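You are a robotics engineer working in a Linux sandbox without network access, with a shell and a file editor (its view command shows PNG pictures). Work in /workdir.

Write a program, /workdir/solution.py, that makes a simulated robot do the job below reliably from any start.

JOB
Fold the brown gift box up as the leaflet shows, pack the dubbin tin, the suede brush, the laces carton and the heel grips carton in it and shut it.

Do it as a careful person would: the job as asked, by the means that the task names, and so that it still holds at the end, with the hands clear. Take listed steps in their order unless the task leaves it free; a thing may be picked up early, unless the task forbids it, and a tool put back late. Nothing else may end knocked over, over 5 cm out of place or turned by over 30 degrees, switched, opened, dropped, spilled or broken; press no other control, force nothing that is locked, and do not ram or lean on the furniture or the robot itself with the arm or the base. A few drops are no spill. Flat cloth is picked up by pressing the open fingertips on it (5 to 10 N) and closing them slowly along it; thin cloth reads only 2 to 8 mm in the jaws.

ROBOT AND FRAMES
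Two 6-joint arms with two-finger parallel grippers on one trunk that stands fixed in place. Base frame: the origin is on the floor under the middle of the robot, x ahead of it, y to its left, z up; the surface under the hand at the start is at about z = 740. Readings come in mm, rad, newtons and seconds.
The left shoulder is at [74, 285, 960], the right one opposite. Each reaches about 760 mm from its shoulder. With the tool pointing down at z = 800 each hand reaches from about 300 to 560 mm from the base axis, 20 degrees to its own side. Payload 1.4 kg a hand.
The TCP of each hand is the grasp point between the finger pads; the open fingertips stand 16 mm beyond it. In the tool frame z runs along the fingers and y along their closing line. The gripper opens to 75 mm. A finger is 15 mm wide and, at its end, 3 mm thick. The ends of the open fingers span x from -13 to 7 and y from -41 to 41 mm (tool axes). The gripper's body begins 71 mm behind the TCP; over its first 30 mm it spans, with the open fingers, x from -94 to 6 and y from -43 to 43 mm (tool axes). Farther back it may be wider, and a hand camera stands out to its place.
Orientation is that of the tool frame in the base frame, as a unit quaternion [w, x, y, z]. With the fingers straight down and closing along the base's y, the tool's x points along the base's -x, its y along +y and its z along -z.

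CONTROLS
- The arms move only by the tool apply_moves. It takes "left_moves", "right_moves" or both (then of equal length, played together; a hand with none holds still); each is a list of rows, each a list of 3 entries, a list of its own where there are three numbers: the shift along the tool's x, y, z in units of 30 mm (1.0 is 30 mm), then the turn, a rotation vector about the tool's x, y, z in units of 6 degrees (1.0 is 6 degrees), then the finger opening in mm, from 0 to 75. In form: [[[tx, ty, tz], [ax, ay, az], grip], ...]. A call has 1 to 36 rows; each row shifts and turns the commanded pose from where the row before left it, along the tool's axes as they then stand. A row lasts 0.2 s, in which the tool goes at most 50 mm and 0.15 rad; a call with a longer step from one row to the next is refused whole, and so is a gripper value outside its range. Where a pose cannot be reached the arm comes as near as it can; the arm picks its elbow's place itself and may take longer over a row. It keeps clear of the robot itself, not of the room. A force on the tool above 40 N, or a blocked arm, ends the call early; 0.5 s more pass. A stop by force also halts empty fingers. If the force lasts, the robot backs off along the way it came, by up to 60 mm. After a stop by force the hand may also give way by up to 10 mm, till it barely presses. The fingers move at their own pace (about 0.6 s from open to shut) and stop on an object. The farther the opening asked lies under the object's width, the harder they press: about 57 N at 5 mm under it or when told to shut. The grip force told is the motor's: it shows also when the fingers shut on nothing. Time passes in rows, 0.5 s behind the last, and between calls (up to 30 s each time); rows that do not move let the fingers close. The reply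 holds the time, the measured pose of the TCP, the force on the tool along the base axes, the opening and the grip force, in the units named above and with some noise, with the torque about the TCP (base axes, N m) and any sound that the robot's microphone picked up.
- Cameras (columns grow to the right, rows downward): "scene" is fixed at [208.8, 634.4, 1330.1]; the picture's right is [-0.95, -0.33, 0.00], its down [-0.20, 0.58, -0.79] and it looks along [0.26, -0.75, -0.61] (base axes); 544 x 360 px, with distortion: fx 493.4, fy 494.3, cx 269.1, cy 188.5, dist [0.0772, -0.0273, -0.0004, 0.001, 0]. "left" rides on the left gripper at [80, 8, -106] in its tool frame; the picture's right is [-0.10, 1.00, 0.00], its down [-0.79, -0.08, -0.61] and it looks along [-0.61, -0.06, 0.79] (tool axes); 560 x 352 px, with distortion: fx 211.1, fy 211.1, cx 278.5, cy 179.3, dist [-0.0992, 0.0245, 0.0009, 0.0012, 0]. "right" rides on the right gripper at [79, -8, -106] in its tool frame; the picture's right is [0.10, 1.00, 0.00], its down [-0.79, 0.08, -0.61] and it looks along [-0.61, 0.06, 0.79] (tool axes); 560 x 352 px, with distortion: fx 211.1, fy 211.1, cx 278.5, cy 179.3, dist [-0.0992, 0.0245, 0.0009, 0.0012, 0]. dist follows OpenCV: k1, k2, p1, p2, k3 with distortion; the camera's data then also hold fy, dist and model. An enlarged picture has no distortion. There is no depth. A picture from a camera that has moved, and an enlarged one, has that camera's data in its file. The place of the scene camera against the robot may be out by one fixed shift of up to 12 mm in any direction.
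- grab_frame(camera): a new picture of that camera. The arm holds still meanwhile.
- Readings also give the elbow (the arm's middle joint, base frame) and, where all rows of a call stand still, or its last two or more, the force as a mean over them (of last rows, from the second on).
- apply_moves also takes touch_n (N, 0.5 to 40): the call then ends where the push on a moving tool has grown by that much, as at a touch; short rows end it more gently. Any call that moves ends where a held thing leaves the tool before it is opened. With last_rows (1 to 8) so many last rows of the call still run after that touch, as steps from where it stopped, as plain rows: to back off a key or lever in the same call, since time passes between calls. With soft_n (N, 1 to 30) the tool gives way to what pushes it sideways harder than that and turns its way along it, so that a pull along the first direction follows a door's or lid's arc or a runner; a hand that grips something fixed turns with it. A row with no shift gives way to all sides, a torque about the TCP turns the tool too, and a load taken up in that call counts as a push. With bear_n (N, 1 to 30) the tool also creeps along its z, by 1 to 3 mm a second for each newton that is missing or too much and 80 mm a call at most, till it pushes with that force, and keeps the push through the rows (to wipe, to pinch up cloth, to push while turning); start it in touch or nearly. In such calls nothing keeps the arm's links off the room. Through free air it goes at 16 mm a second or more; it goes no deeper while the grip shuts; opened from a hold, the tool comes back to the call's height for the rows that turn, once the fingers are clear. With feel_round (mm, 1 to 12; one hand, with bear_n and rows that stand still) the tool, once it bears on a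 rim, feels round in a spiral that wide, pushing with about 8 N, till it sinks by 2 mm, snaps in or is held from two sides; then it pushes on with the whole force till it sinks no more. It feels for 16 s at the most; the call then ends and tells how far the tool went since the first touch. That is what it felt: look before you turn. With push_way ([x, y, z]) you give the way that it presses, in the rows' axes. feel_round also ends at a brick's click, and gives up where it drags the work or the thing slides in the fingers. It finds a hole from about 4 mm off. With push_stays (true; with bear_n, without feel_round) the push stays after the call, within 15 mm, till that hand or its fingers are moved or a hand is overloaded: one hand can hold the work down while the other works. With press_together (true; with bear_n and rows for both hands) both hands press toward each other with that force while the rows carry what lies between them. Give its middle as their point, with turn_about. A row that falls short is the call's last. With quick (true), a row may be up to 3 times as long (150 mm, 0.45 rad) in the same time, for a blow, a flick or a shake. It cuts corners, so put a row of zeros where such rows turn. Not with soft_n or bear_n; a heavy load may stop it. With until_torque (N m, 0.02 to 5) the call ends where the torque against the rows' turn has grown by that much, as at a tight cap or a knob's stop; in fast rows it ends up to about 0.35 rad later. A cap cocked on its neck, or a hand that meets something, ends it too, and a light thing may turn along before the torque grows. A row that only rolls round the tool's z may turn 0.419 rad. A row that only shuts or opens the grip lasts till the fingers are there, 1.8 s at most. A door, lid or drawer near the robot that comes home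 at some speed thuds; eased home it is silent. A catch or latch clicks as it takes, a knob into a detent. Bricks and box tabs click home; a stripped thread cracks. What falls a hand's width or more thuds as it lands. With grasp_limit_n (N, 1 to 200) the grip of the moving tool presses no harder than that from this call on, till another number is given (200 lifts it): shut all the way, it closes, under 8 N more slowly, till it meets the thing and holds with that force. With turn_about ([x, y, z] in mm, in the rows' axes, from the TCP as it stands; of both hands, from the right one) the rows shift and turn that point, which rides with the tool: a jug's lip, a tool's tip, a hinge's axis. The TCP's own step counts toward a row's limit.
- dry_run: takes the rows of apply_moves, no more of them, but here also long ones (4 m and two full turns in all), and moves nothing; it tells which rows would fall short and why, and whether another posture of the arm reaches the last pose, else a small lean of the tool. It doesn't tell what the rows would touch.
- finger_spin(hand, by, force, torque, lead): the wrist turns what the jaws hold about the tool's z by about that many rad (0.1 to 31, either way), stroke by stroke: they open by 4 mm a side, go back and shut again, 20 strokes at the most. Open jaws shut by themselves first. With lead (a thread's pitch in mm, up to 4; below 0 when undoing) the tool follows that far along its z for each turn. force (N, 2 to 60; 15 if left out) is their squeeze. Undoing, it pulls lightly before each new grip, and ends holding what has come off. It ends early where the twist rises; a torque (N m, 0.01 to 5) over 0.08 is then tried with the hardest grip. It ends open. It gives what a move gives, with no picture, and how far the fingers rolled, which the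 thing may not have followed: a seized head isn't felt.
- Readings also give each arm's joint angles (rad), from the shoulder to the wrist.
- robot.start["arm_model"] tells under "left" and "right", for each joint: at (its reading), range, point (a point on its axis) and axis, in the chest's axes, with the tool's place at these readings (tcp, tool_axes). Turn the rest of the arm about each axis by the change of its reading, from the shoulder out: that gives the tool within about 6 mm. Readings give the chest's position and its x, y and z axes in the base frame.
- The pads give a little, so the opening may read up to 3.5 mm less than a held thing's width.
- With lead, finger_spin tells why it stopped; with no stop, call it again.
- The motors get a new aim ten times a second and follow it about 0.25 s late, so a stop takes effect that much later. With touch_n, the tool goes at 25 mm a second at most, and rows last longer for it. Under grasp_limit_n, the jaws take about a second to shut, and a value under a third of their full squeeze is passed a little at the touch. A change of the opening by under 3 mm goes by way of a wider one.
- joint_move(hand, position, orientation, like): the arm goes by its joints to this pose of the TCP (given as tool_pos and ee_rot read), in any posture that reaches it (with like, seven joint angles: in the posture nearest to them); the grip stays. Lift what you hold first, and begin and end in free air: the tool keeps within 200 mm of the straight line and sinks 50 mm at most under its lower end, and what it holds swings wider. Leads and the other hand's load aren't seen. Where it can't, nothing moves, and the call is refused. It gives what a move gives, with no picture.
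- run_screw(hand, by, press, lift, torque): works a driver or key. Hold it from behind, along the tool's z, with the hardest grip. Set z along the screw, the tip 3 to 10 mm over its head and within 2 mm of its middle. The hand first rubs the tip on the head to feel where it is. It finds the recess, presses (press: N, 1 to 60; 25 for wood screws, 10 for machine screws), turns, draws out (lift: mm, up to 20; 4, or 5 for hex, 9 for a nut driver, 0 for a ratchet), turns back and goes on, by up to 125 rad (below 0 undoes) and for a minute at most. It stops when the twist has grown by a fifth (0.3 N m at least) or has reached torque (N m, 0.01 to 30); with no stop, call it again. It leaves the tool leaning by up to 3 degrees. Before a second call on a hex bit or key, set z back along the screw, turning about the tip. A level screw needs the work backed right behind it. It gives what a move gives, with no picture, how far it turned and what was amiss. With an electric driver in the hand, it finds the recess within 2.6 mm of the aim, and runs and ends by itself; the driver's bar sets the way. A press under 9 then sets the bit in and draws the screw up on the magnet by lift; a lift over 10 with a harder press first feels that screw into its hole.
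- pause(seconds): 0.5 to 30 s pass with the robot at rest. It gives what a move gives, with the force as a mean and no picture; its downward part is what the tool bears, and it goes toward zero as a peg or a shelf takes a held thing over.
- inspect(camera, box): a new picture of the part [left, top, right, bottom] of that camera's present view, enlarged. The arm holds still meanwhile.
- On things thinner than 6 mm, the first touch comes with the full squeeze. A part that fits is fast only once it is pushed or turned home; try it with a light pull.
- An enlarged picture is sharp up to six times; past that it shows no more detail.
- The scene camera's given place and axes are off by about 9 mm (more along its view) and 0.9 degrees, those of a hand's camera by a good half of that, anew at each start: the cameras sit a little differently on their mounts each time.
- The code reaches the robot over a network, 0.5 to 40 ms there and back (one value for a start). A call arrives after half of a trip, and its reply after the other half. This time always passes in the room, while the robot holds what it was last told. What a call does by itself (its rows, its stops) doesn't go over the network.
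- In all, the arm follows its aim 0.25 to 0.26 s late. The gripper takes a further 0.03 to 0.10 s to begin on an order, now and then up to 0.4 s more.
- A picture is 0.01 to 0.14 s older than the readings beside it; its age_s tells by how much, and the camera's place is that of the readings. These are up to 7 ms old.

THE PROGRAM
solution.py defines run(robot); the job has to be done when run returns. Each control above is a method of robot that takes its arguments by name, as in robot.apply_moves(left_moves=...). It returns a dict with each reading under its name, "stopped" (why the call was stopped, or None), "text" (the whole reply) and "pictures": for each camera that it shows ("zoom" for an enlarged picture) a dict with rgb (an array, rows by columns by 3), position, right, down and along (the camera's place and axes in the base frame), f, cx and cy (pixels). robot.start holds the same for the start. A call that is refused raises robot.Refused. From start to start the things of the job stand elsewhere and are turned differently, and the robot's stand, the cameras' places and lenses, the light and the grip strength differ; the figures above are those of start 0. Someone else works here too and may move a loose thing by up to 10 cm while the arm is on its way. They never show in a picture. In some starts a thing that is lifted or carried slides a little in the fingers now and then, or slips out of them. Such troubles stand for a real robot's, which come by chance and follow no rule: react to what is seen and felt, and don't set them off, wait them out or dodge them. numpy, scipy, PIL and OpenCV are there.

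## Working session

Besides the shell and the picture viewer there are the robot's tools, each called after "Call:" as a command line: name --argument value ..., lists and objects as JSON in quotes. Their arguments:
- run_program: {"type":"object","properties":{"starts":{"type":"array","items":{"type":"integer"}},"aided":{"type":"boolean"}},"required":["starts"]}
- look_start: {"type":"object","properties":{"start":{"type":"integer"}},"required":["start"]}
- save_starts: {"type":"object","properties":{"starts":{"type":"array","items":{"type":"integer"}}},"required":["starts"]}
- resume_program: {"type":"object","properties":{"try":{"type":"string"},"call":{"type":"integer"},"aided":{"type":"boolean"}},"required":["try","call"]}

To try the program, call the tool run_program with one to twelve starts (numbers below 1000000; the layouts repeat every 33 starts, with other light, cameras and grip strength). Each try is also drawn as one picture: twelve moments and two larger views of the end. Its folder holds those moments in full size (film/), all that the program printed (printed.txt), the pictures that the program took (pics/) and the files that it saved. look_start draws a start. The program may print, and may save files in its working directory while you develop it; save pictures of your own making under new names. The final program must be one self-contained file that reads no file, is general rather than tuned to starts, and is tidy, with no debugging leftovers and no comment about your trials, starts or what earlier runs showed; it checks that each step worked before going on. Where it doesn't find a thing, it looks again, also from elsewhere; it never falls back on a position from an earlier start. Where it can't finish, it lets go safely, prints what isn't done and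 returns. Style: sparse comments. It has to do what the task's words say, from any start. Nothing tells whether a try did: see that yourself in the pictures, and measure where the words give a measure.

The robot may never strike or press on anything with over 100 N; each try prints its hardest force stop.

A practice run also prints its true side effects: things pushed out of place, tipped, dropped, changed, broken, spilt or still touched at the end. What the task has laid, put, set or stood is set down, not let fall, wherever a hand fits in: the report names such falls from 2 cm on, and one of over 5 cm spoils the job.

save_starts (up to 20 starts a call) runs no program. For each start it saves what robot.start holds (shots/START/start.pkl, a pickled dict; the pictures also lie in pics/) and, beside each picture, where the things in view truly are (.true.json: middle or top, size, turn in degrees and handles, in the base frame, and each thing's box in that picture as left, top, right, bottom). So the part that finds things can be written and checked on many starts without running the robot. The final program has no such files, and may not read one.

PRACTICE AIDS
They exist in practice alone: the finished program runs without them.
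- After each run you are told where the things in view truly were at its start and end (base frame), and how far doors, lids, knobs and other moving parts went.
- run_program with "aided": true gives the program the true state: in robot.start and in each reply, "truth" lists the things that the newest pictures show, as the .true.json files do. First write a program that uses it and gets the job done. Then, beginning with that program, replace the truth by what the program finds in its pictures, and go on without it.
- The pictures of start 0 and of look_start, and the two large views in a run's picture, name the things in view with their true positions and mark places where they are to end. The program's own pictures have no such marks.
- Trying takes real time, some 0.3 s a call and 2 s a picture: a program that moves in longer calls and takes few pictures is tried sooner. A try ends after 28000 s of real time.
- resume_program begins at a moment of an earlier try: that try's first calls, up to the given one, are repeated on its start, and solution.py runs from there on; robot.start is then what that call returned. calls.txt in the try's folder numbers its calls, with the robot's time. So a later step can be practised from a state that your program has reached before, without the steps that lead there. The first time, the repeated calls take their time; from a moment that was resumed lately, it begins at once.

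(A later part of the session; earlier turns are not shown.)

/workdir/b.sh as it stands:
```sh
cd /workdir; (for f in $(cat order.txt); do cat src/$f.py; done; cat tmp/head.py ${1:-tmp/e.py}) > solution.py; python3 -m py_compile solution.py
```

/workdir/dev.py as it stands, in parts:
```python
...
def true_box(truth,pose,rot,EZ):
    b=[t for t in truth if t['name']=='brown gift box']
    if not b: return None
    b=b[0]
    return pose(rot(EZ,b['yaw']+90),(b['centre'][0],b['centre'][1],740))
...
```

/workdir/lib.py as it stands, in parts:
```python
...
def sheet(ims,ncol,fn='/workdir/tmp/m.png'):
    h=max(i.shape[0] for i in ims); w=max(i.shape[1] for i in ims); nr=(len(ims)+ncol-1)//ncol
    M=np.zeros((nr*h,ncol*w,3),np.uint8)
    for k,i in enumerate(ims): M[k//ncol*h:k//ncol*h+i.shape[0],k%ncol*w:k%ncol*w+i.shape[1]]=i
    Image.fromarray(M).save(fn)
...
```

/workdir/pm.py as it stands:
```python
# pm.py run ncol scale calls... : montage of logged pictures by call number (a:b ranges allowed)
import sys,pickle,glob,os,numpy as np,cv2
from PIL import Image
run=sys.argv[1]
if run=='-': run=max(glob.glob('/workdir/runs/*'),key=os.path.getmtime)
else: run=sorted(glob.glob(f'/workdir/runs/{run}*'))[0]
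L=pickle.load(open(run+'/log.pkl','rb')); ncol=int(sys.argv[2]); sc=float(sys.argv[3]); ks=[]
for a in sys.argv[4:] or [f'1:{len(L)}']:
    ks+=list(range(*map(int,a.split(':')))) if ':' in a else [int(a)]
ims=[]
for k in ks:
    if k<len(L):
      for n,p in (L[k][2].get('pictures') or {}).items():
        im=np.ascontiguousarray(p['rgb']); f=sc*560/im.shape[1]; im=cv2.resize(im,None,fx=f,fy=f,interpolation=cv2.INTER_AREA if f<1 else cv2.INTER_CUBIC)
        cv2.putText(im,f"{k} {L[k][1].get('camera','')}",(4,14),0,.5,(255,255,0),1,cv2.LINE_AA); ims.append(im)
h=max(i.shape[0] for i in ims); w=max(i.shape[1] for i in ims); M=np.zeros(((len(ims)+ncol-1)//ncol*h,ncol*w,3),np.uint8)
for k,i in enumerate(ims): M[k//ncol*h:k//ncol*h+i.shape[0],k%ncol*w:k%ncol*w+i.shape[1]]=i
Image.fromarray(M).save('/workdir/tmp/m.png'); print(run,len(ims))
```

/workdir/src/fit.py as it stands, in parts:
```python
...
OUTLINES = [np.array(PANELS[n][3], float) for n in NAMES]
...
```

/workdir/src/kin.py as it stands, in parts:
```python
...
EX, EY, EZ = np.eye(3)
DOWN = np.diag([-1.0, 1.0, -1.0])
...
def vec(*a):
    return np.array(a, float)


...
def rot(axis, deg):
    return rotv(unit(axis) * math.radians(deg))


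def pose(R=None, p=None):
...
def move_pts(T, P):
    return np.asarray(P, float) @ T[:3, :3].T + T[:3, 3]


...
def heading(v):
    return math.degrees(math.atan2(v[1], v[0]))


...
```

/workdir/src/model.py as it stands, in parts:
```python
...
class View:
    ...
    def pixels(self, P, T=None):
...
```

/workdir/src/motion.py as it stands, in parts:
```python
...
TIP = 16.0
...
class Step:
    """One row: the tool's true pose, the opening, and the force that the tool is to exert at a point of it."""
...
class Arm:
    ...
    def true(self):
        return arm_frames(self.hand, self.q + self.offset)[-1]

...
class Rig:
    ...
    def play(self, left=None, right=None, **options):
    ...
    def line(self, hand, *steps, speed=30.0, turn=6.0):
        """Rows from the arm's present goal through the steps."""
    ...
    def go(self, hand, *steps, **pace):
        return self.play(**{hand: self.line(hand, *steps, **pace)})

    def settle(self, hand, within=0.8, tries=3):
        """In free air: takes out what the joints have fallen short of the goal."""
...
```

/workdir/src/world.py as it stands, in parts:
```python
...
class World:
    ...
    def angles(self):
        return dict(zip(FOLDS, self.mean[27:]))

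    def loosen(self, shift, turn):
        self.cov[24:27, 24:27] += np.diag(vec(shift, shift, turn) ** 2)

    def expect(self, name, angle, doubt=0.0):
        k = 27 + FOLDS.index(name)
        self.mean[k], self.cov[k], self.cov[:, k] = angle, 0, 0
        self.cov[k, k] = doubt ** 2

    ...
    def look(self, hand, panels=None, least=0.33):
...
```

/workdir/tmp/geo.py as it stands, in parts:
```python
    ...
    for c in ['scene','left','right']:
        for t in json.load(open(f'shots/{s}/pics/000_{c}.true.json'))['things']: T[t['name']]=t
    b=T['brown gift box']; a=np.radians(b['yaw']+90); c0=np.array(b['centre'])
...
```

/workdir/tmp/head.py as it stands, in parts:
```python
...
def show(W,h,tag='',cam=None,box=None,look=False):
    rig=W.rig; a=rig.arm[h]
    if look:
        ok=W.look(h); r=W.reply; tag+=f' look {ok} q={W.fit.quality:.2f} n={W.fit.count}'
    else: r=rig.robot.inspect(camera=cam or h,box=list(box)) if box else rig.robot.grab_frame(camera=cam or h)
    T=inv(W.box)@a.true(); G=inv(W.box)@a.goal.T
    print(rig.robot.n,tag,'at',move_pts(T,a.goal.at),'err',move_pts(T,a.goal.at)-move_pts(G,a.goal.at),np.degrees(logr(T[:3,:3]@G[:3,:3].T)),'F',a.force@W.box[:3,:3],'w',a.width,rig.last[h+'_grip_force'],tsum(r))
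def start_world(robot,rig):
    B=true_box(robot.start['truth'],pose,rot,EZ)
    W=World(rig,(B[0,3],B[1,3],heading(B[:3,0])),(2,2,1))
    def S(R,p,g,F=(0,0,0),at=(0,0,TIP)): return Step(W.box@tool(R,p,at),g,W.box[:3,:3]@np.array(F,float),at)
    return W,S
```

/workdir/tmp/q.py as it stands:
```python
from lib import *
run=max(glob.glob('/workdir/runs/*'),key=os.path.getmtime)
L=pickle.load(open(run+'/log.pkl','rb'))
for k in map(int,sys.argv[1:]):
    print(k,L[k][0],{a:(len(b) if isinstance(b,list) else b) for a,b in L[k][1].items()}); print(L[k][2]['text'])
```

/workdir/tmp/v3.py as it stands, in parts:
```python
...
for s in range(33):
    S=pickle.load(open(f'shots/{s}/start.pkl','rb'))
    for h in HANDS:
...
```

```bash
cd /workdir; head -5 runs/016_start0/printed.txt; ./py tmp/q.py 8 9 10 11 | grep -v "^left\|chest\|elbow\|allow"; python3 pm.py - 3 1 3 5 12 13 16 
```

```text
mount right [  79.1   -6.2 -101.1] 0.6471620798110962
3 high look True q=0.56 n=266 at [ -0.2 -58.7 129.8] err [ 0.9 -2.  -1.4] [-0.7 -0.1  0.7] F [-8.9  0.3 -2.6] w 75.1 0.0 box[367, -118, 741]y22t0
5 near look True q=0.48 n=197 at [ -0.5 -87.1  29.3] err [-2.3 -1.6 -2.1] [-0.6  0.8  0.2] F [ 0.6 -0.2  2.9] w 58.0 0.1 box[367, -118, 741]y22t0
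13 up at [ 11.3 -78.   -9.8] err [ 11.3  13.5 -12.8] [ 3.1 -3.  -0.2] F [-1.5 -0.1 22.6] w 0.0 0.1 box[369, -120, 741]y22t0 Rs=1
16 free look True q=0.45 n=281 at [   5.  -130.2   57. ] err [-2.3  1.3  1.1] [0.7 0.4 0.9] F [-8.9  4.3  1.6] w 45.0 0.1 box[364, -118, 741]y21t0 Rs=1
8 apply_moves {'right_moves': 1}
clock: 8.2
right_tool_pos: [411.3, -233.2, 759.0]
right_ee_rot: [-0.025, -0.212, 0.977, 0.011]
right_ft_force: [1.5, 1.2, -3.6]
right_ft_torque: [-0.08, 0.07, 0.05]
right_gripper_width: 58.0
right_grip_force: 0.1
right_joint angles: [0.206, 0.794, 0.0, 1.642, 0.754, 1.55, -0.22]
9 apply_moves {'right_moves': 1}
clock: 8.9
right_tool_pos: [412.8, -231.3, 760.4]
right_ee_rot: [-0.024, -0.216, 0.976, 0.009]
right_ft_force: [-2.4, -1.2, -4.2]
right_ft_torque: [0.09, -0.05, -0.11]
right_gripper_width: 58.0
right_grip_force: 0.0
right_joint angles: [0.211, 0.796, 0.0, 1.635, 0.761, 1.553, -0.223]
10 apply_moves {'right_moves': 9}
clock: 11.4
right_tool_pos: [418.0, -231.0, 755.5]
right_ee_rot: [-0.01, -0.219, 0.976, 0.007]
right_ft_force: [1.6, -0.9, 29.3]
right_ft_torque: [0.98, 0.36, -0.14]
right_gripper_width: 58.0
right_grip_force: 0.1
right_joint angles: [0.211, 0.798, 0.0, 1.646, 0.717, 1.559, -0.229]
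11 apply_moves {'right_moves': 3, 'grasp_limit_n': 10}
clock: 17.3
right_tool_pos: [417.6, -229.0, 755.4]
right_ee_rot: [-0.011, -0.218, 0.976, 0.012]
right_ft_force: [0.4, 1.4, 29.5]
right_mean force: [0.38, 0.31, 29.63]
right_ft_torque: [0.87, 0.24, -0.11]
right_gripper_width: 51.1
right_grip_force: 7.3
right_joint angles: [0.213, 0.799, 0.0, 1.646, 0.719, 1.546, -0.227]
/workdir/runs/016_start0 4
```

View /workdir/tmp/m.png

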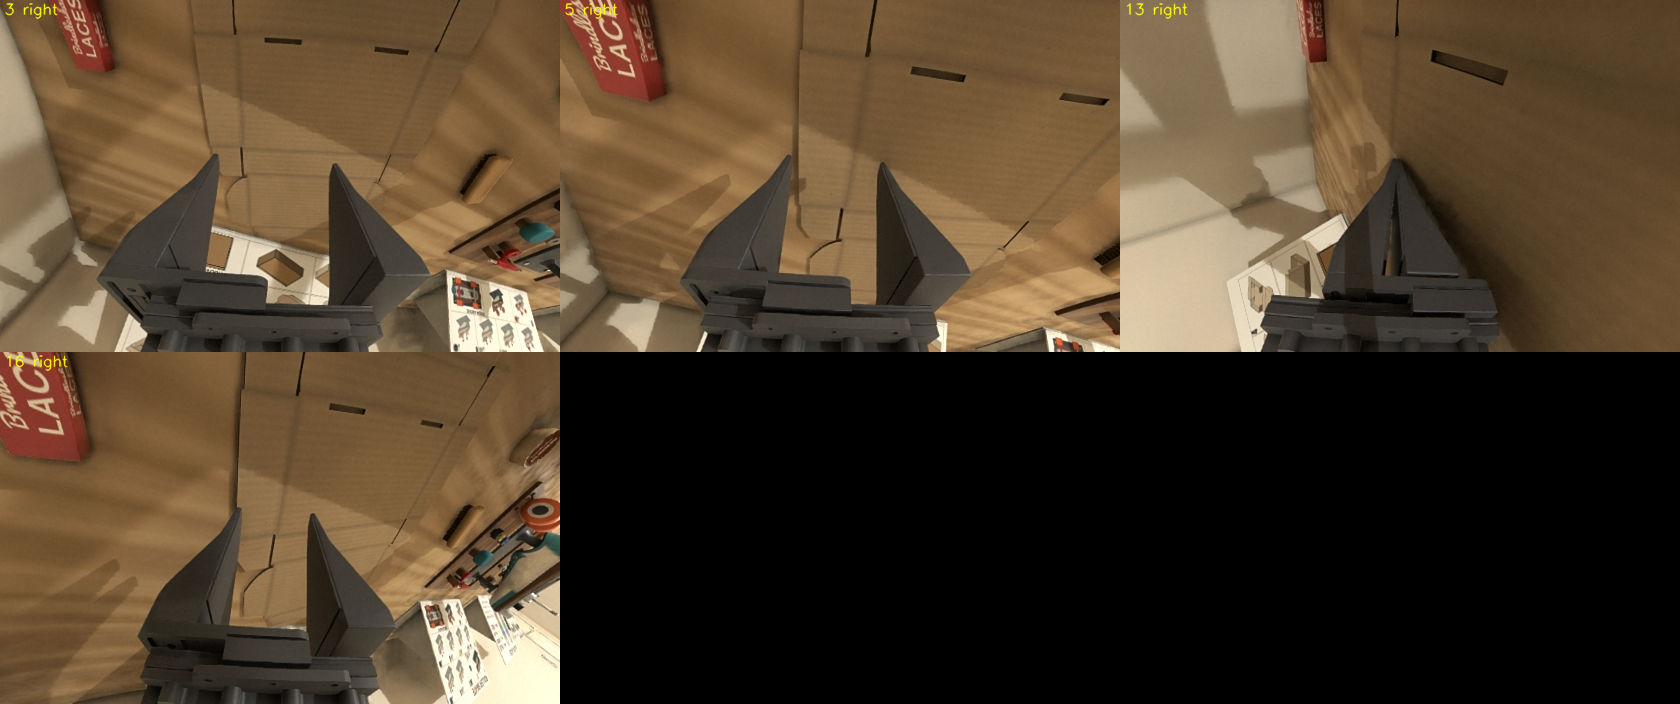

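```bash
cd /workdir; cat > tmp/e.py <<'E'
def exp(robot,rig):
    W,S=start_world(robot,rig)
    h='right'; N=('side',-1)
    rig.go('left',Step(pose(DOWN,(300,250,980)),75)); rig.go(h,S(DOWN,(0,-60,130),75))
    W.look(h)
    for inner,press,squeeze,t0,lat in((10,24,10,2,0),(10,24,16,2,0),(10,24,22,2,0),(10,24,16,4,0),(10,24,16,0,0),(10,24,16,2,6),(10,15,16,2,0),(4,24,16,3,0)):
        print('---',inner,press,squeeze,t0,lat)
        w=41.1+inner+6; at=(0,w/2,TIP); y0=-101.5+inner+3
        R0=rot(EX,t0)@DOWN
        rig.go(h,S(R0,(0,y0,25),w,at=at)); W.loosen(3,1); W.look(h)
        rig.go(h,S(R0,(0,y0,8),w,at=at),speed=8); rig.settle(h)
        rig.go(h,S(R0,(0,y0,1),w,(0,0,-3),at=at),S(R0,(0,y0,1),w,(0,0,-press),at=at),speed=3); show(W,h,'down',look=True)
        rig.play(right=[S(R0,(0,y0,1),0,(0,lat,-press),at=at)]*3,grasp_limit_n=squeeze); show(W,h,'shut',box=(215,130,265,180))
        at=(0,rig.arm[h].width/2,TIP)
        rig.go(h,S(rot(EX,-7)@DOWN,(0,y0-3,1),0,(0,lat,-press),at=at),turn=2); show(W,h,'turn',box=(215,130,265,180))
        rig.go(h,S(R0,(0,y0-3,1),0,(0,0,-5),at=at),*[S(R0,(0,y0,8),w,at=at)]*2)
E
sh b.sh
```

```text
(no output)
```

Call:
run_program --starts '[0]' --aided true

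```text
start 0: the program ran to its end; ended at 92 s after 103 calls; force stops 1, the hardest at 40 N; side effects: gift is still touched; picture: runs/017_start0/film.png
truly, at the start (base frame, mm): brown gift box middle [367.0, -118.0, 741.0], turned -68.0 degrees; dubbin tin middle [206.0, 142.0, 751.0], turned -173.0 degrees; brown gift box inside top [369.0, -118.0, 743.0], turned -68.0 degrees; suede brush middle [353.0, 160.0, 753.0], turned -151.0 degrees; laces carton middle [397.0, -375.0, 749.0], turned -166.0 degrees; heel grips carton middle [220.0, -340.0, 749.0], turned -87.0 degrees; brown gift box left side middle [321.0, -4.0, 741.0], turned to 0.0 degrees (shut 90.0, open 0.0); brown gift box left front ear middle [237.0, -39.0, 741.0], turned to -0.0 degrees (shut 90.0, open 0.0); brown gift box left back ear middle [404.0, 29.0, 741.0], turned to 0.0 degrees (shut 90.0, open 0.0); brown gift box right front ear middle [329.0, -267.0, 741.0], turned to -0.0 degrees (shut 90.0, open 0.0); brown gift box right side middle [414.0, -233.0, 741.0], turned to 0.0 degrees (shut 90.0, open 0.0); brown gift box front wall middle [285.0, -152.0, 741.0], turned to -0.0 degrees (shut 90.0, open 0.0); brown gift box wall top middle [262.0, -161.0, 741.0], turned to -0.0 degrees (shut 90.0, open 0.0); brown gift box inner wall middle [239.0, -170.0, 741.0], turned to 0.0 degrees (shut 90.0, open 0.0); brown gift box left lid wing middle [488.0, 52.0, 741.0], turned to 0.0 degrees (shut 90.0, open 0.0); brown gift box back wall middle [450.0, -85.0, 741.0], turned to -0.0 degrees (shut 90.0, open 0.0)
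truly, at the end (base frame, mm): brown gift box middle [366.0, -126.0, 741.0], turned -70.0 degrees; dubbin tin middle [206.0, 142.0, 751.0], turned -173.0 degrees; brown gift box inside top [367.0, -126.0, 743.0], turned -70.0 degrees; suede brush middle [353.0, 160.0, 753.0], turned -151.0 degrees; laces carton middle [397.0, -375.0, 749.0], turned -166.0 degrees; heel grips carton middle [220.0, -340.0, 749.0], turned -87.0 degrees; brown gift box right side middle [408.0, -242.0, 742.0], turned to 1.3 degrees (shut 90.0, open 0.0); brown gift box right back ear middle [491.0, -211.0, 742.0], turned to 0.4 degrees (shut 90.0, open 0.0); brown gift box right front ear middle [322.0, -273.0, 742.0], turned to 0.3 degrees (shut 90.0, open 0.0); brown gift box back wall middle [450.0, -95.0, 742.0], turned to 0.1 degrees (shut 90.0, open 0.0); brown gift box front wall middle [282.0, -157.0, 742.0], turned to 0.0 degrees (shut 90.0, open 0.0); brown gift box wall top middle [259.0, -166.0, 742.0], turned to -0.0 degrees (shut 90.0, open 0.0); brown gift box right lid wing middle [570.0, -172.0, 742.0], turned to 0.2 degrees (shut 90.0, open 0.0); brown gift box inner wall middle [236.0, -174.0, 742.0], turned to -0.0 degrees (shut 90.0, open 0.0); brown gift box lid middle [528.0, -67.0, 742.0], turned to -0.1 degrees (shut 90.0, open 0.0); brown gift box left side middle [323.0, -11.0, 742.0], turned to 0.0 degrees (shut 90.0, open 0.0)
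truly, parts that move: brown gift box left side turns from 90 (shut) to 0 (open) degrees: 0 at the start, 0 to 0 on the way, 0 at the end; brown gift box left front ear turns from 90 (shut) to 0 (open) degrees: -0 at the start, -0 to -0 on the way, -0 at the end; brown gift box left back ear turns from 90 (shut) to 0 (open) degrees: 0 at the start, 0 to 0 on the way, 0 at the end; brown gift box right front ear turns from 90 (shut) to 0 (open) degrees: -0 at the start, -0 to 0.3 on the way, 0.3 at the end; brown gift box right side turns from 90 (shut) to 0 (open) degrees: 0 at the start, -0.1 to 12 on the way, 1.3 at the end; brown gift box front wall turns from 90 (shut) to 0 (open) degrees: -0 at the start, -0 to 0.2 on the way, 0 at the end; brown gift box wall top turns from 90 (shut) to 0 (open) degrees: -0 at the start, -0 to -0 on the way, -0 at the end; brown gift box inner wall turns from 90 (shut) to 0 (open) degrees: 0 at the start, 0 to 0 on the way, -0 at the end
2.9 15.9 box[367, -119, 741]y22t0 Rs=12
--- 10 24 22 2 0
37 down look True q=0.45 n=166 at [  3.1 -89.7   2.1] err [-0.4 -2.9 -2.1] [-0.5 -0.4  0.2] F [ 2.8  0.1 27.5] w 56.7 0.0 box[365, -115, 741]y21t0 Rs=1
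39 shut at [  3.3 -89.8   2.1] err [ 3.3 -1.3  1.1] [-0.  -1.1  0.2] F [ 0.4  0.  28.4] w 52.6 22.5 box[366, -117, 741]y21t0 Rs=1
41 turn at [  4.8 -90.1   3.2] err [4.8 1.4 2.2] [ 0.6 -1.5  0.5] F [ 4.5 -1.5 22.7] w 51.8 18.1 box[366, -117, 741]y21t0 Rs=12
--- 10 24 16 4 0
50 down look True q=0.42 n=170 at [  6.9 -89.1   3.5] err [ 4.  -2.3 -1. ] [-1.7 -0.4 -0.6] F [ 0.9  2.7 27. ] w 56.5 0.1 box[365, -113, 741]y21t0
52 shut at [  4.5 -91.6   1.8] err [ 4.5 -3.1  0.8] [-1.8 -0.8 -0.4] F [ 4.1  2.  28. ] w 49.3 15.1 box[366, -115, 741]y21t0
54 turn at [  7.6 -93.1   3.3] err [ 7.6 -1.6  2.3] [ 0.1 -1.8 -0. ] F [ 1.4 -0.8 21.4] w 49.0 11.9 box[366, -115, 741]y21t0 Rs=11
--- 10 24 16 0 0
63 down look True q=0.47 n=165 at [ 11.3 -90.6   1.5] err [ 7. -2. -1.] [-0.6 -1.7  0.2] F [ 1.6 -1.1 27.7] w 57.1 0.1 box[364, -113, 741]y21t0 Rs=1
65 shut at [ 10.2 -88.    1.3] err [10.2  0.5  0.3] [-0.1 -2.4  0.1] F [ 0.9 -0.4 26.7] w 51.8 15.9 box[364, -113, 741]y21t0 Rs=1
67 turn at [ 13.5 -83.9   2.1] err [13.5  7.6  1.1] [ 1.1 -3.5 -2. ] F [ 2.9  3.6 19.2] w 32.6 0.1 box[365, -113, 741]y21t0 Rs=1
--- 10 24 16 2 6
76 down look True q=0.46 n=169 at [ -0.6 -91.    1.6] err [-2.4 -1.2 -2.3] [-0.3  0.3 -0.4] F [ 1.6 -0.2 27.3] w 56.9 0.0 box[367, -128, 741]y21t0
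78 shut at [ -1.5 -86.8   1.5] err [-1.5  1.7  0.5] [ 0.5 -0.1 -0.5] F [-1.3 -6.2 28.2] w 50.8 12.5 box[367, -129, 741]y21t0
80 turn at [ -0.2 -89.4   2.4] err [-0.2  2.1  1.4] [ 1.2 -0.4 -0.5] F [ 4.  -6.7 23. ] w 50.4 10.6 box[367, -129, 741]y21t0 Rs=11
--- 10 15 16 2 0
89 down look True q=0.45 n=168 at [ 11.8 -90.    1.7] err [ 8.6 -2.5 -2.1] [-0.6 -1.8 -1.1] F [ 2.4 -0.5 16.9] w 56.9 0.1 box[366, -126, 741]y21t0 Rs=1
91 shut at [ 10.9 -88.5   1.7] err [10.9  0.   0.7] [ 0.1 -2.5 -0.8] F [ 1.3 -0.3 18.3] w 51.8 13.9 box[367, -127, 741]y21t0 Rs=1
93 turn at [ 12.1 -89.9   2.5] err [12.1  1.6  1.5] [ 0.8 -3.  -0.2] F [ 4.9 -2.3 14.1] w 51.5 11.9 box[367, -127, 741]y21t0 Rs=12
--- 4 24 16 3 0
102 down look True q=0.48 n=171 at [  4.2 -97.1   1.7] err [ 1.1 -2.  -2.4] [-1.  -0.5  0.6] F [-2.4  1.2 25.7] w 50.8 0.1 box[365, -125, 741]y20t0 Rs=1
TROUBLE stopped in row 2 (right hand): the force on the tool passed its limit at 40 N (the readings are from after the stop); the commanded pose is now the measured one
```

```bash
cd /workdir; cat $(ls -dt runs/* | head -1)/printed.txt | cut -c1-200 | head -40
```

```text
mount right [  79.    -6.1 -101.2] 0.6495339870452881
--- 10 24 10 2 0
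11 down look True q=0.44 n=168 at [  0.5 -90.5   2.9] err [-1.7 -1.6  2.7] [-0.7  0.2  0.6] F [-0.8 -0.3 30. ] w 57.1 0.0 box[367, -119, 741]y22t0
13 shut at [ -0.  -88.2   3.1] err [-0.   0.3  2.1] [-0.1 -0.2  0.4] F [ 0.9  0.5 25.2] w 51.8 12.3 box[367, -119, 741]y22t0
15 turn at [  0.9 -90.3   3.8] err [0.9 1.2 2.8] [ 0.5 -0.4  0.2] F [ 4.7 -1.6 23. ] w 51.7 9.0 box[367, -119, 741]y22t0 Rs=11
--- 10 24 16 2 0
24 down look True q=0.43 n=166 at [  6.1 -89.2   2.1] err [ 1.  -2.2 -2.4] [-0.7 -0.3 -0.1] F [ 2.2  1.4 27.9] w 57.4 0.0 box[366, -117, 741]y21t0 Rs=1
26 shut at [  6.1 -89.3   2.3] err [ 6.1 -0.8  1.3] [-0.  -1.3  0.1] F [-0.1  1.6 28.1] w 53.5 11.5 box[367, -119, 741]y22t0 Rs=1
28 turn at [  8.6 -88.8   3.6] err [8.6 2.7 2.6] [ 1.  -2.2  0.3] F [ 2.8 -1.6 23.7] w 52.9 15.9 box[367, -119, 741]y22t0 Rs=12
--- 10 24 22 2 0
37 down look True q=0.45 n=166 at [  3.1 -89.7   2.1] err [-0.4 -2.9 -2.1] [-0.5 -0.4  0.2] F [ 2.8  0.1 27.5] w 56.7 0.0 box[365, -115, 741]y21t0 Rs=1
39 shut at [  3.3 -89.8   2.1] err [ 3.3 -1.3  1.1] [-0.  -1.1  0.2] F [ 0.4  0.  28.4] w 52.6 22.5 box[366, -117, 741]y21t0 Rs=1
41 turn at [  4.8 -90.1   3.2] err [4.8 1.4 2.2] [ 0.6 -1.5  0.5] F [ 4.5 -1.5 22.7] w 51.8 18.1 box[366, -117, 741]y21t0 Rs=12
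--- 10 24 16 4 0
50 down look True q=0.42 n=170 at [  6.9 -89.1   3.5] err [ 4.  -2.3 -1. ] [-1.7 -0.4 -0.6] F [ 0.9  2.7 27. ] w 56.5 0.1 box[365, -113, 741]y21t0
52 shut at [  4.5 -91.6   1.8] err [ 4.5 -3.1  0.8] [-1.8 -0.8 -0.4] F [ 4.1  2.  28. ] w 49.3 15.1 box[366, -115, 741]y21t0
54 turn at [  7.6 -93.1   3.3] err [ 7.6 -1.6  2.3] [ 0.1 -1.8 -0. ] F [ 1.4 -0.8 21.4] w 49.0 11.9 box[366, -115, 741]y21t0 Rs=11
--- 10 24 16 0 0
63 down look True q=0.47 n=165 at [ 11.3 -90.6   1.5] err [ 7. -2. -1.] [-0.6 -1.7  0.2] F [ 1.6 -1.1 27.7] w 57.1 0.1 box[364, -113, 741]y21t0 Rs=1
65 shut at [ 10.2 -88.    1.3] err [10.2  0.5  0.3] [-0.1 -2.4  0.1] F [ 0.9 -0.4 26.7] w 51.8 15.9 box[364, -113, 741]y21t0 Rs=1
67 turn at [ 13.5 -83.9   2.1] err [13.5  7.6  1.1] [ 1.1 -3.5 -2. ] F [ 2.9  3.6 19.2] w 32.6 0.1 box[365, -113, 741]y21t0 Rs=1
--- 10 24 16 2 6
76 down look True q=0.46 n=169 at [ -0.6 -91.    1.6] err [-2.4 -1.2 -2.3] [-0.3  0.3 -0.4] F [ 1.6 -0.2 27.3] w 56.9 0.0 box[367, -128, 741]y21t0
78 shut at [ -1.5 -86.8   1.5] err [-1.5  1.7  0.5] [ 0.5 -0.1 -0.5] F [-1.3 -6.2 28.2] w 50.8 12.5 box[367, -129, 741]y21t0
80 turn at [ -0.2 -89.4   2.4] err [-0.2  2.1  1.4] [ 1.2 -0.4 -0.5] F [ 4.  -6.7 23. ] w 50.4 10.6 box[367, -129, 741]y21t0 Rs=11
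--- 10 15 16 2 0
89 down look True q=0.45 n=168 at [ 11.8 -90.    1.7] err [ 8.6 -2.5 -2.1] [-0.6 -1.8 -1.1] F [ 2.4 -0.5 16.9] w 56.9 0.1 box[366, -126, 741]y21t0 Rs=1
91 shut at [ 10.9 -88.5   1.7] err [10.9  0.   0.7] [ 0.1 -2.5 -0.8] F [ 1.3 -0.3 18.3] w 51.8 13.9 box[367, -127, 741]y21t0 Rs=1
93 turn at [ 12.1 -89.9   2.5] err [12.1  1.6  1.5] [ 0.8 -3.  -0.2] F [ 4.9 -2.3 14.1] w 51.5 11.9 box[367, -127, 741]y21t0 Rs=12
--- 4 24 16 3 0
102 down look True q=0.48 n=171 at [  4.2 -97.1   1.7] err [ 1.1 -2.  -2.4] [-1.  -0.5  0.6] F [-2.4  1.2 25.7] w 50.8 0.1 box[365, -125, 741]y20t0 Rs=1
TROUBLE stopped in row 2 (right hand): the force on the tool passed its limit at 40 N (the readings are from after the stop); the commanded pose is now the measured one
```

```bash
cd /workdir
cat > tmp/e.py <<'E'
def tang(robot,name,cam='right'):
    r=robot.grab_frame(camera=cam)
    return [t['now'] for t in r['truth'] if t['name']=='brown gift box '+name][0]
def exp(robot,rig):
    W,S=start_world(robot,rig)
    h='right'; N=('side',-1)
    rig.go('left',Step(pose(DOWN,(300,250,980)),75)); rig.go(h,S(DOWN,(0,-60,130),75))
    W.look(h)
    inner,press,squeeze=10,18,16
    w=41.1+inner+6; at=(0,w/2,TIP); y0=-101.5+inner+3
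    R0=rot(EX,4)@DOWN
    rig.go(h,S(R0,(0,y0,25),w,at=at)); W.look(h)
    rig.go(h,S(R0,(0,y0,8),w,at=at),speed=8); rig.settle(h)
    rig.go(h,S(R0,(0,y0,1),w,(0,0,-3),at=at),S(R0,(0,y0,1),w,(0,0,-press),at=at),speed=3)
    rig.play(right=[S(R0,(0,y0,1),0,(0,0,-press),at=at)]*3,grasp_limit_n=squeeze)
    w=rig.arm[h].width; a0=w-41.1
    path=[]
    for th in range(0,69,4):
        c=vec(a0+41.1*math.cos(math.radians(th)),41.1*math.sin(math.radians(th)))
        path.append(S(rot(EX,-heading(c))@DOWN,(0,-101.5+a0,2),0,(0,0,-press),at=(0,np.linalg.norm(c)/2,TIP)))
    rig.play(right=path); show(W,h,'up')
    g=path[-1]; rig.play(right=[Step(g.T,75,(0,0,-3),g.at)]*3); rig.go(h,S(rot(EX,-20)@DOWN,(0,-110,70),75),S(rot(EX,20)@DOWN,(0,-125,60),45))
    def P(th,g,d=5,F=(0,0,0)): 
        R=rot(EX,90-th); return S(R@DOWN,vec(0,-101.5,1.5)+R@vec(0,0,d),g,F)
    guess=35
    for th,hold in((90,0),(90,15),(120,0),(145,0),(145,25),(0,0)):
        W.loosen(4,2); W.expect(N,guess,10); show(W,h,'free',look=True); a=W.angles[N]; print('angle',a)
        robot.pause(seconds=10); a=tang(robot,'right side'); print('later',a)
        if not th or a<10: break
        b=max(a,55)
        rig.go(h,P(b,45,55),P(b,45,22),speed=12); rig.play(right=[P(b,0,22)]*2+[P(b,0,20)]*3,grasp_limit_n=40); show(W,h,'pinched')
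        rig.go(h,P(th,0,20,(0,0,-2)),turn=4); show(W,h,f'fold {th}')
        if hold: robot.pause(seconds=hold)
        guess=th*.6; rig.go(h,P(max(guess,60),0,20),turn=4); rig.go(h,*[P(max(guess,60),45,22)]*3,P(max(guess,60),45,60))
E
sh b.sh
```

```text
(no output)
```

Call:
run_program --starts '[0]' --aided true

```text
start 0: the program ran to its end; ended at 17 s after 11 calls; force stops 0; side effects: gift right side is still touched; picture: runs/018_start0/film.png
truly, at the start (base frame, mm): brown gift box middle [367.0, -118.0, 741.0], turned -68.0 degrees; dubbin tin middle [206.0, 142.0, 751.0], turned -173.0 degrees; brown gift box inside top [369.0, -118.0, 743.0], turned -68.0 degrees; suede brush middle [353.0, 160.0, 753.0], turned -151.0 degrees; laces carton middle [397.0, -375.0, 749.0], turned -166.0 degrees; heel grips carton middle [220.0, -340.0, 749.0], turned -87.0 degrees; brown gift box left side middle [321.0, -4.0, 741.0], turned to 0.0 degrees (shut 90.0, open 0.0); brown gift box left front ear middle [237.0, -39.0, 741.0], turned to -0.0 degrees (shut 90.0, open 0.0); brown gift box left back ear middle [404.0, 29.0, 741.0], turned to 0.0 degrees (shut 90.0, open 0.0); brown gift box right front ear middle [329.0, -267.0, 741.0], turned to -0.0 degrees (shut 90.0, open 0.0); brown gift box right side middle [414.0, -233.0, 741.0], turned to 0.0 degrees (shut 90.0, open 0.0); brown gift box front wall middle [285.0, -152.0, 741.0], turned to -0.0 degrees (shut 90.0, open 0.0); brown gift box wall top middle [262.0, -161.0, 741.0], turned to -0.0 degrees (shut 90.0, open 0.0); brown gift box inner wall middle [239.0, -170.0, 741.0], turned to 0.0 degrees (shut 90.0, open 0.0); brown gift box left lid wing middle [488.0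, 52.0, 741.0], turned to 0.0 degrees (shut 90.0, open 0.0); brown gift box back wall middle [450.0, -85.0, 741.0], turned to -0.0 degrees (shut 90.0, open 0.0)
truly, at the end (base frame, mm): brown gift box middle [367.0, -119.0, 741.0], turned -68.0 degrees; dubbin tin middle [206.0, 142.0, 751.0], turned -173.0 degrees; brown gift box inside top [368.0, -119.0, 743.0], turned -68.0 degrees; suede brush middle [353.0, 160.0, 753.0], turned -151.0 degrees; laces carton middle [397.0, -375.0, 749.0], turned -166.0 degrees; heel grips carton middle [220.0, -340.0, 749.0], turned -87.0 degrees; brown gift box right side middle [413.0, -234.0, 741.0], turned to -0.2 degrees (shut 90.0, open 0.0); brown gift box right back ear middle [495.0, -201.0, 742.0], turned to 0.9 degrees (shut 90.0, open 0.0); brown gift box right front ear middle [328.0, -268.0, 742.0], turned to 0.5 degrees (shut 90.0, open 0.0); brown gift box back wall middle [450.0, -86.0, 742.0], turned to 0.0 degrees (shut 90.0, open 0.0); brown gift box front wall middle [284.0, -153.0, 742.0], turned to 0.0 degrees (shut 90.0, open 0.0); brown gift box right lid wing middle [572.0, -159.0, 742.0], turned to -0.0 degrees (shut 90.0, open 0.0); brown gift box wall top middle [261.0, -162.0, 742.0], turned to -0.0 degrees (shut 90.0, open 0.0); brown gift box inner wall middle [238.0, -171.0, 742.0], turned to -0.0 degrees (shut 90.0, open 0.0); brown gift box lid middle [528.0, -55.0, 742.0], turned to -0.0 degrees (shut 90.0, open 0.0); skate wheel middle [242.0, 377.0, 776.0], turned 0.0 degrees
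truly, parts that move: brown gift box left side turns from 90 (shut) to 0 (open) degrees: 0 at the start, 0 to 0 on the way, 0 at the end; brown gift box left front ear turns from 90 (shut) to 0 (open) degrees: -0 at the start, -0 to -0 on the way, -0 at the end; brown gift box left back ear turns from 90 (shut) to 0 (open) degrees: 0 at the start, 0 to 0 on the way, 0 at the end; brown gift box right front ear turns from 90 (shut) to 0 (open) degrees: -0 at the start, -0 to 0.5 on the way, 0.5 at the end; brown gift box right side turns from 90 (shut) to 0 (open) degrees: 0 at the start, -0.2 to 0 on the way, -0.2 at the end; brown gift box front wall turns from 90 (shut) to 0 (open) degrees: -0 at the start, -0 to -0 on the way, 0 at the end; brown gift box wall top turns from 90 (shut) to 0 (open) degrees: -0 at the start, -0 to -0 on the way, -0 at the end; brown gift box inner wall turns from 90 (shut) to 0 (open) degrees: 0 at the start, 0 to 0 on the way, -0 at the end
mount right [  79.1   -6.2 -101.1] 0.6486334800720215
TROUBLE the right hand cannot reach
```

```bash
cd /workdir; cat $(ls -dt runs/* | head -1)/printed.txt | cut -c1-200 | head -8
```

```text
mount right [  79.1   -6.2 -101.1] 0.6486334800720215
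TROUBLE the right hand cannot reach
```

```bash
cd /workdir; ./py tmp/q.py 6 7 8 9 10 11 | grep -v "^left\|chest\|elbow\|allow\|clock\|torque\|mean\|_rot"
```

```text
6 apply_moves {'right_moves': 2}
right_tool_pos: [413.9, -227.1, 761.4]
right_ft_force: [1.4, 1.5, 4.3]
right_gripper_width: 57.1
right_grip_force: 0.0
right_joint angles: [0.201, 0.794, 0.0, 1.63, 0.763, 1.497, -0.253]
7 apply_moves {'right_moves': 1}
right_tool_pos: [413.4, -228.8, 761.9]
right_ft_force: [-8.2, -0.8, 3.2]
right_gripper_width: 57.1
right_grip_force: 0.1
right_joint angles: [0.195, 0.796, 0.0, 1.627, 0.77, 1.503, -0.237]
8 apply_moves {'right_moves': 1}
right_tool_pos: [413.7, -229.7, 761.2]
right_ft_force: [-4.4, 0.2, 5.7]
right_gripper_width: 56.9
right_grip_force: 0.1
right_joint angles: [0.194, 0.796, 0.0, 1.628, 0.766, 1.506, -0.227]
9 apply_moves {'right_moves': 1}
right_tool_pos: [413.9, -229.9, 761.0]
right_ft_force: [-1.8, 1.6, 7.4]
right_gripper_width: 56.9
right_grip_force: 0.1
right_joint angles: [0.194, 0.796, 0.0, 1.628, 0.764, 1.506, -0.229]
10 apply_moves {'right_moves': 7}
right_tool_pos: [413.4, -230.5, 759.1]
right_ft_force: [0.3, 5.0, 27.2]
right_gripper_width: 56.3
right_grip_force: 0.0
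right_joint angles: [0.197, 0.799, 0.0, 1.632, 0.757, 1.518, -0.227]
11 apply_moves {'right_moves': 3, 'grasp_limit_n': 16}
right_tool_pos: [419.1, -243.8, 757.4]
right_ft_force: [-2.4, 1.5, 26.8]
right_gripper_width: 22.1
right_grip_force: 10.5
right_joint angles: [0.19, 0.803, 0.0, 1.632, 0.742, 1.585, -0.237]
```

```bash
cd /workdir; python3 - <<'E'
s=open('tmp/e.py').read()
s=s.replace("w=41.1+inner+6; at=(0,w/2,TIP); y0=-101.5+inner+3","w=41.1+inner+8; at=(0,w/2,TIP); y0=-101.5+inner").replace("S(R0,(0,y0,8),w","S(R0,(0,y0,13),w").replace("rot(EX,4)@","rot(EX,5)@")
open('tmp/e.py','w').write(s)
E
sh b.sh
```

```text
(no output)
```

Call:
run_program --starts '[0]' --aided true

```text
start 0: the program ran to its end; ended at 194 s after 70 calls; force stops 0; side effects: none; picture: runs/019_start0/film.png
truly, at the start (base frame, mm): brown gift box middle [367.0, -118.0, 741.0], turned -68.0 degrees; dubbin tin middle [206.0, 142.0, 751.0], turned -173.0 degrees; brown gift box inside top [369.0, -118.0, 743.0], turned -68.0 degrees; suede brush middle [353.0, 160.0, 753.0], turned -151.0 degrees; laces carton middle [397.0, -375.0, 749.0], turned -166.0 degrees; heel grips carton middle [220.0, -340.0, 749.0], turned -87.0 degrees; brown gift box left side middle [321.0, -4.0, 741.0], turned to 0.0 degrees (shut 90.0, open 0.0); brown gift box left front ear middle [237.0, -39.0, 741.0], turned to -0.0 degrees (shut 90.0, open 0.0); brown gift box left back ear middle [404.0, 29.0, 741.0], turned to 0.0 degrees (shut 90.0, open 0.0); brown gift box right front ear middle [329.0, -267.0, 741.0], turned to -0.0 degrees (shut 90.0, open 0.0); brown gift box right side middle [414.0, -233.0, 741.0], turned to 0.0 degrees (shut 90.0, open 0.0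); brown gift box front wall middle [285.0, -152.0, 741.0], turned to -0.0 degrees (shut 90.0, open 0.0); brown gift box wall top middle [262.0, -161.0, 741.0], turned to -0.0 degrees (shut 90.0, open 0.0); brown gift box inner wall middle [239.0, -170.0, 741.0], turned to 0.0 degrees (shut 90.0, open 0.0); brown gift box left lid wing middle [488.0, 52.0, 741.0], turned to 0.0 degrees (shut 90.0, open 0.0); brown gift box back wall middle [450.0, -85.0, 741.0], turned to -0.0 degrees (shut 90.0, open 0.0)
truly, at the end (base frame, mm): brown gift box middle [334.0, -110.0, 742.0], turned -65.0 degrees; dubbin tin middle [206.0, 142.0, 751.0], turned -173.0 degrees; brown gift box inside top [336.0, -109.0, 743.0], turned -65.0 degrees; suede brush middle [353.0, 160.0, 753.0], turned -151.0 degrees; laces carton middle [397.0, -375.0, 749.0], turned -166.0 degrees; heel grips carton middle [220.0, -340.0, 749.0], turned -87.0 degrees; brown gift box right side middle [378.0, -204.0, 763.0], turned to 85.7 degrees (shut 90.0, open 0.0); brown gift box right back ear middle [459.0, -169.0, 763.0], turned to -6.2 degrees (shut 90.0, open 0.0); brown gift box right front ear middle [296.0, -244.0, 763.0], turned to -5.8 degrees (shut 90.0, open 0.0); brown gift box front wall middle [253.0, -148.0, 742.0], turned to 0.1 degrees (shut 90.0, open 0.0); brown gift box back wall middle [415.0, -73.0, 742.0], turned to -0.0 degrees (shut 90.0, open 0.0); brown gift box wall top middle [231.0, -158.0, 742.0], turned to -0.0 degrees (shut 90.0, open 0.0); brown gift box inner wall middle [209.0, -168.0, 742.0], turned to -0.0 degrees (shut 90.0, open 0.0); brown gift box right lid wing middle [542.0, -139.0, 742.0], turned to 0.0 degrees (shut 90.0, open 0.0); brown gift box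 lid middle [492.0, -37.0, 742.0], turned to 0.0 degrees (shut 90.0, open 0.0); brown gift box left side middle [283.0, 2.0, 742.0], turned to 0.3 degrees (shut 90.0, open 0.0)
truly, parts that move: brown gift box left side turns from 90 (shut) to 0 (open) degrees: 0 at the start, 0 to 0.4 on the way, 0.3 at the end; brown gift box left front ear turns from 90 (shut) to 0 (open) degrees: -0 at the start, -0 to -0 on the way, -0 at the end; brown gift box left back ear turns from 90 (shut) to 0 (open) degrees: 0 at the start, 0 to 0 on the way, 0 at the end; brown gift box right front ear turns from 90 (shut) to 0 (open) degrees: -0 at the start, -16.8 to -0 on the way, -5.8 at the end; brown gift box right side turns from 90 (shut) to 0 (open) degrees: 0 at the start, 0 to 143.6 on the way, 85.7 at the end; brown gift box front wall turns from 90 (shut) to 0 (open) degrees: -0 at the start, -0.1 to 0.2 on the way, 0.1 at the end; brown gift box wall top turns from 90 (shut) to 0 (open) degrees: -0 at the start, -0 to -0 on the way, -0 at the end; brown gift box inner wall turns from 90 (shut) to 0 (open) degrees: 0 at the start, 0 to 0 on the way, -0 at the end
-133.2   59.8] err [-3.2  0.5 -0.4] [0.2 0.4 0.6] F [-8.8  3.5  0.6] w 45.0 0.1 box[359, -115, 741]y20t0 Rs=33
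angle 25.948511887289133
later 33.2
21 pinched at [   1.4 -105.    21.4] err [1.4 8.  3.5] [ 2.7  0.4 -2. ] F [-1.7 -0.5  5.2] w 2.3 35.5 box[357, -103, 742]y19t0 Rs=50
23 fold 90 at [  4.  -93.7  27.7] err [4.  7.8 6.2] [ 2.2 -1.2 -1. ] F [4.9 0.4 4.3] w 2.3 34.7 box[356, -103, 741]y19t0 Rs=86
26 free look True q=0.48 n=259 at [   2. -140.   51.] err [ 0.4 -2.9 -1. ] [-0.6 -0.4  0.7] F [ 0.6  1.2 -2.5] w 45.5 0.2 box[353, -108, 741]y21t0 Rs=42
angle 37.8815559191961
later 41.6
31 pinched at [   0.5 -108.6   18.8] err [0.5 4.4 0.9] [ 1.7  0.2 -1.6] F [ 2.5 -2.8  4. ] w 2.3 34.1 box[353, -104, 742]y20t0 Rs=52
33 fold 90 at [  3.2 -98.2  24.2] err [3.2 3.3 2.7] [ 1.1 -1.3 -0.7] F [ 5.6 -1.3  3. ] w 2.3 34.6 box[352, -105, 742]y21t0 Rs=88
37 free look True q=0.48 n=247 at [   0.9 -134.8   50.2] err [ 0.1 -2.  -1.7] [-0.5 -0.5  0.6] F [-0.7 -0.2 -2.6] w 45.5 0.1 box[349, -107, 742]y22t0 Rs=51
angle 61.455246477769144
later 51.0
42 pinched at [   1.7 -109.1   16.9] err [ 1.7  3.8 -1. ] [ 0.8 -0.  -1.3] F [ 0.1 -1.2  4. ] w 2.3 35.1 box[350, -106, 741]y22t0 Rs=54
44 fold 120 at [  3.2 -88.   21.3] err [3.2 3.5 2.5] [ 0.7 -0.9 -0.5] F [-7.3 -1.7  5.6] w 2.3 34.5 box[349, -105, 742]y22t1 Rs=118 bw=1
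47 free look True q=0.50 n=246 at [   3.5 -121.4   57.6] err [ 1.1  0.8 -1. ] [ 0.6 -0.6  0.9] F [-1.6  1.6 -3.1] w 44.8 0.0 box[344, -109, 742]y23t0 Rs=60
angle 70.73392220672834
later 59.8
52 pinched at [   0.8 -109.4   17.7] err [ 0.8  2.2 -1.1] [ 0.7 -0.1 -1.5] F [-4.1  0.1  3.9] w 2.3 34.9 box[345, -108, 742]y23t0 Rs=58
54 fold 145 at [  3.7 -83.6  16.9] err [3.7 1.5 4. ] [ 0.7 -1.  -0.4] F [-6.8 -4.2  7.3] w 2.9 38.6 box[345, -107, 742]y23t0 Rs=141 Rbe=-5 Rfe=-5
57 free look True q=0.49 n=223 at [   3.9 -103.7   60.3] err [ 1.   2.4 -1.1] [ 0.7 -0.4  0.9] F [-0.9  1.1 -2.6] w 44.5 0.0 box[339, -109, 742]y24t0 Rs=73 Rbe=-1 Rfe=-1
angle 86.96372684280335
later 72.8
62 pinched at [   0.8 -103.6   18.8] err [ 0.8  3.8 -1.8] [ 0.7 -0.4 -1.2] F [ 2.2 -1.3  4.5] w 2.3 35.0 box[339, -107, 742]y23t0 Rs=71 Rbe=-1 Rfe=-1
64 fold 145 at [  3.3 -82.5  17.1] err [3.3 2.6 4.1] [ 0.7 -1.1 -0.4] F [-6.  -4.5  7. ] w 2.9 37.9 box[340, -106, 742]y23t0 Rs=141 Rbe=-6 Rfe=-5
68 free look True q=0.48 n=222 at [   4.1 -102.8   61.2] err [-0.1  2.7 -0.5] [ 0.8 -0.4  1.3] F [-0.3  0.9 -2.4] w 44.6 0.1 box[334, -110, 742]y25t0 Rs=86 Rbe=-6 Rfe=-6
angle 80.2329993876336
later 85.7
```

```bash
cd /workdir; cat $(ls -dt runs/* | head -1)/printed.txt | cut -c1-200 | head -8
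```

```text
mount right [  79.    -6.4 -101.1] 0.6532614231109619
13 up at [  10.8 -103.5    6.3] err [10.8 -3.   4.3] [-1.3 -1.3  1. ] F [ 0.8 -4.1 19.9] w 38.3 14.3 box[369, -124, 741]y22t0 Rs=71
16 free look True q=0.50 n=275 at [  11.3 -133.2   59.8] err [-3.2  0.5 -0.4] [0.2 0.4 0.6] F [-8.8  3.5  0.6] w 45.0 0.1 box[359, -115, 741]y20t0 Rs=33
angle 25.948511887289133
later 33.2
21 pinched at [   1.4 -105.    21.4] err [1.4 8.  3.5] [ 2.7  0.4 -2. ] F [-1.7 -0.5  5.2] w 2.3 35.5 box[357, -103, 742]y19t0 Rs=50
23 fold 90 at [  4.  -93.7  27.7] err [4.  7.8 6.2] [ 2.2 -1.2 -1. ] F [4.9 0.4 4.3] w 2.3 34.7 box[356, -103, 741]y19t0 Rs=86
26 free look True q=0.48 n=259 at [   2. -140.   51.] err [ 0.4 -2.9 -1. ] [-0.6 -0.4  0.7] F [ 0.6  1.2 -2.5] w 45.5 0.2 box[353, -108, 741]y21t0 Rs=42
```

```bash
cd /workdir
cat tmp/rect.py; cat > tmp/lay.py <<'E'
from lib import *
ims=[]
for s in range(33):
    S=pickle.load(open(f'shots/{s}/start.pkl','rb'))
    sc=0.27; X,Y=np.meshgrid(np.arange(900,50,-1/sc),np.arange(480,-640,-1/sc),indexing='ij'); P=np.stack([X,Y,X*0+740],-1)
    v=View(S['pictures']['scene']); px=v.pixels(P).astype(np.float32); im=cv2.remap(v.rgb,px,None,cv2.INTER_LINEAR)
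    T={}
    for c in('scene','left','right'):
        for t in json.load(open(f'shots/{s}/pics/000_{c}.true.json')): T[t['name']]=t
    def pp(p): return np.c_[(480-p[:,1])*sc,(900-p[:,0])*sc].round().astype(np.int32)
    B=true_box(list(T.values()),pose,rot,EZ)
    for o in OUTLINES: cv2.polylines(im,[pp(move_pts(B,np.c_[o,o[:,0]*0]))],True,(0,255,255),1)
    for n in('dubbin tin','suede brush','laces carton','heel grips carton'):
        if n in T:
            t=T[n]; a,b=t['size'][0]/2,t['size'][1]/2
            cv2.polylines(im,[pp(move_pts(pose(rot(EZ,t['yaw']),t['centre']),[(a,b,0),(a,-b,0),(-a,-b,0),(-a,b,0)]))],True,(255,0,255),1)
    for g in(200,400,600): cv2.line(im,(0,int((900-g)*sc)),(6,int((900-g)*sc)),(255,255,0))
    for y in(300,-300): cv2.circle(im,tuple(pp(np.array([[60,y]]))[0].tolist()),4,(255,255,0),-1)
    cv2.putText(im,str(s),(4,14),0,.5,(255,255,0),1); ims.append(im)
sheet(ims,6)
E
./py tmp/lay.py
```

```text
import pickle, numpy as np, cv2
from PIL import Image
Z=pickle.load(open('runs/004_start7/zooms.pkl','rb'))
def proj(p,P):
    d=P-p['position']; z=d@p['along']
    return (d@p['right'])/z*p['f']+p['cx'],(d@p['down'])/z*p['f']+p['cy']
a=np.radians(12.0); ex=np.array([np.cos(a),np.sin(a),0]); ey=np.array([-np.sin(a),np.cos(a),0])
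S=3
v,u=np.mgrid[0:520*S,0:360*S]
X=310-v/S; Y=180-u/S
P=np.array([362,-134,743.])+X[...,None]*ex+Y[...,None]*ey
out=np.zeros(X.shape+(3,),np.uint8)
for p in Z[:6]:
    x,y=proj(p,P)
    w=cv2.remap(p['rgb'],x.astype('f4'),y.astype('f4'),cv2.INTER_CUBIC)
    m=(x>3)&(y>3)&(x<540)&(y<354)
    out[m]=w[m]
Image.fromarray(out).save('tmp/rect.png')Traceback (most recent call last):
  File "/workdir/tmp/lay.py", line 9, in <module>
    for t in json.load(open(f'shots/{s}/pics/000_{c}.true.json')): T[t['name']]=t
                                                                     ~^^^^^^^^
TypeError: string indices must be integers, not 'str'
```

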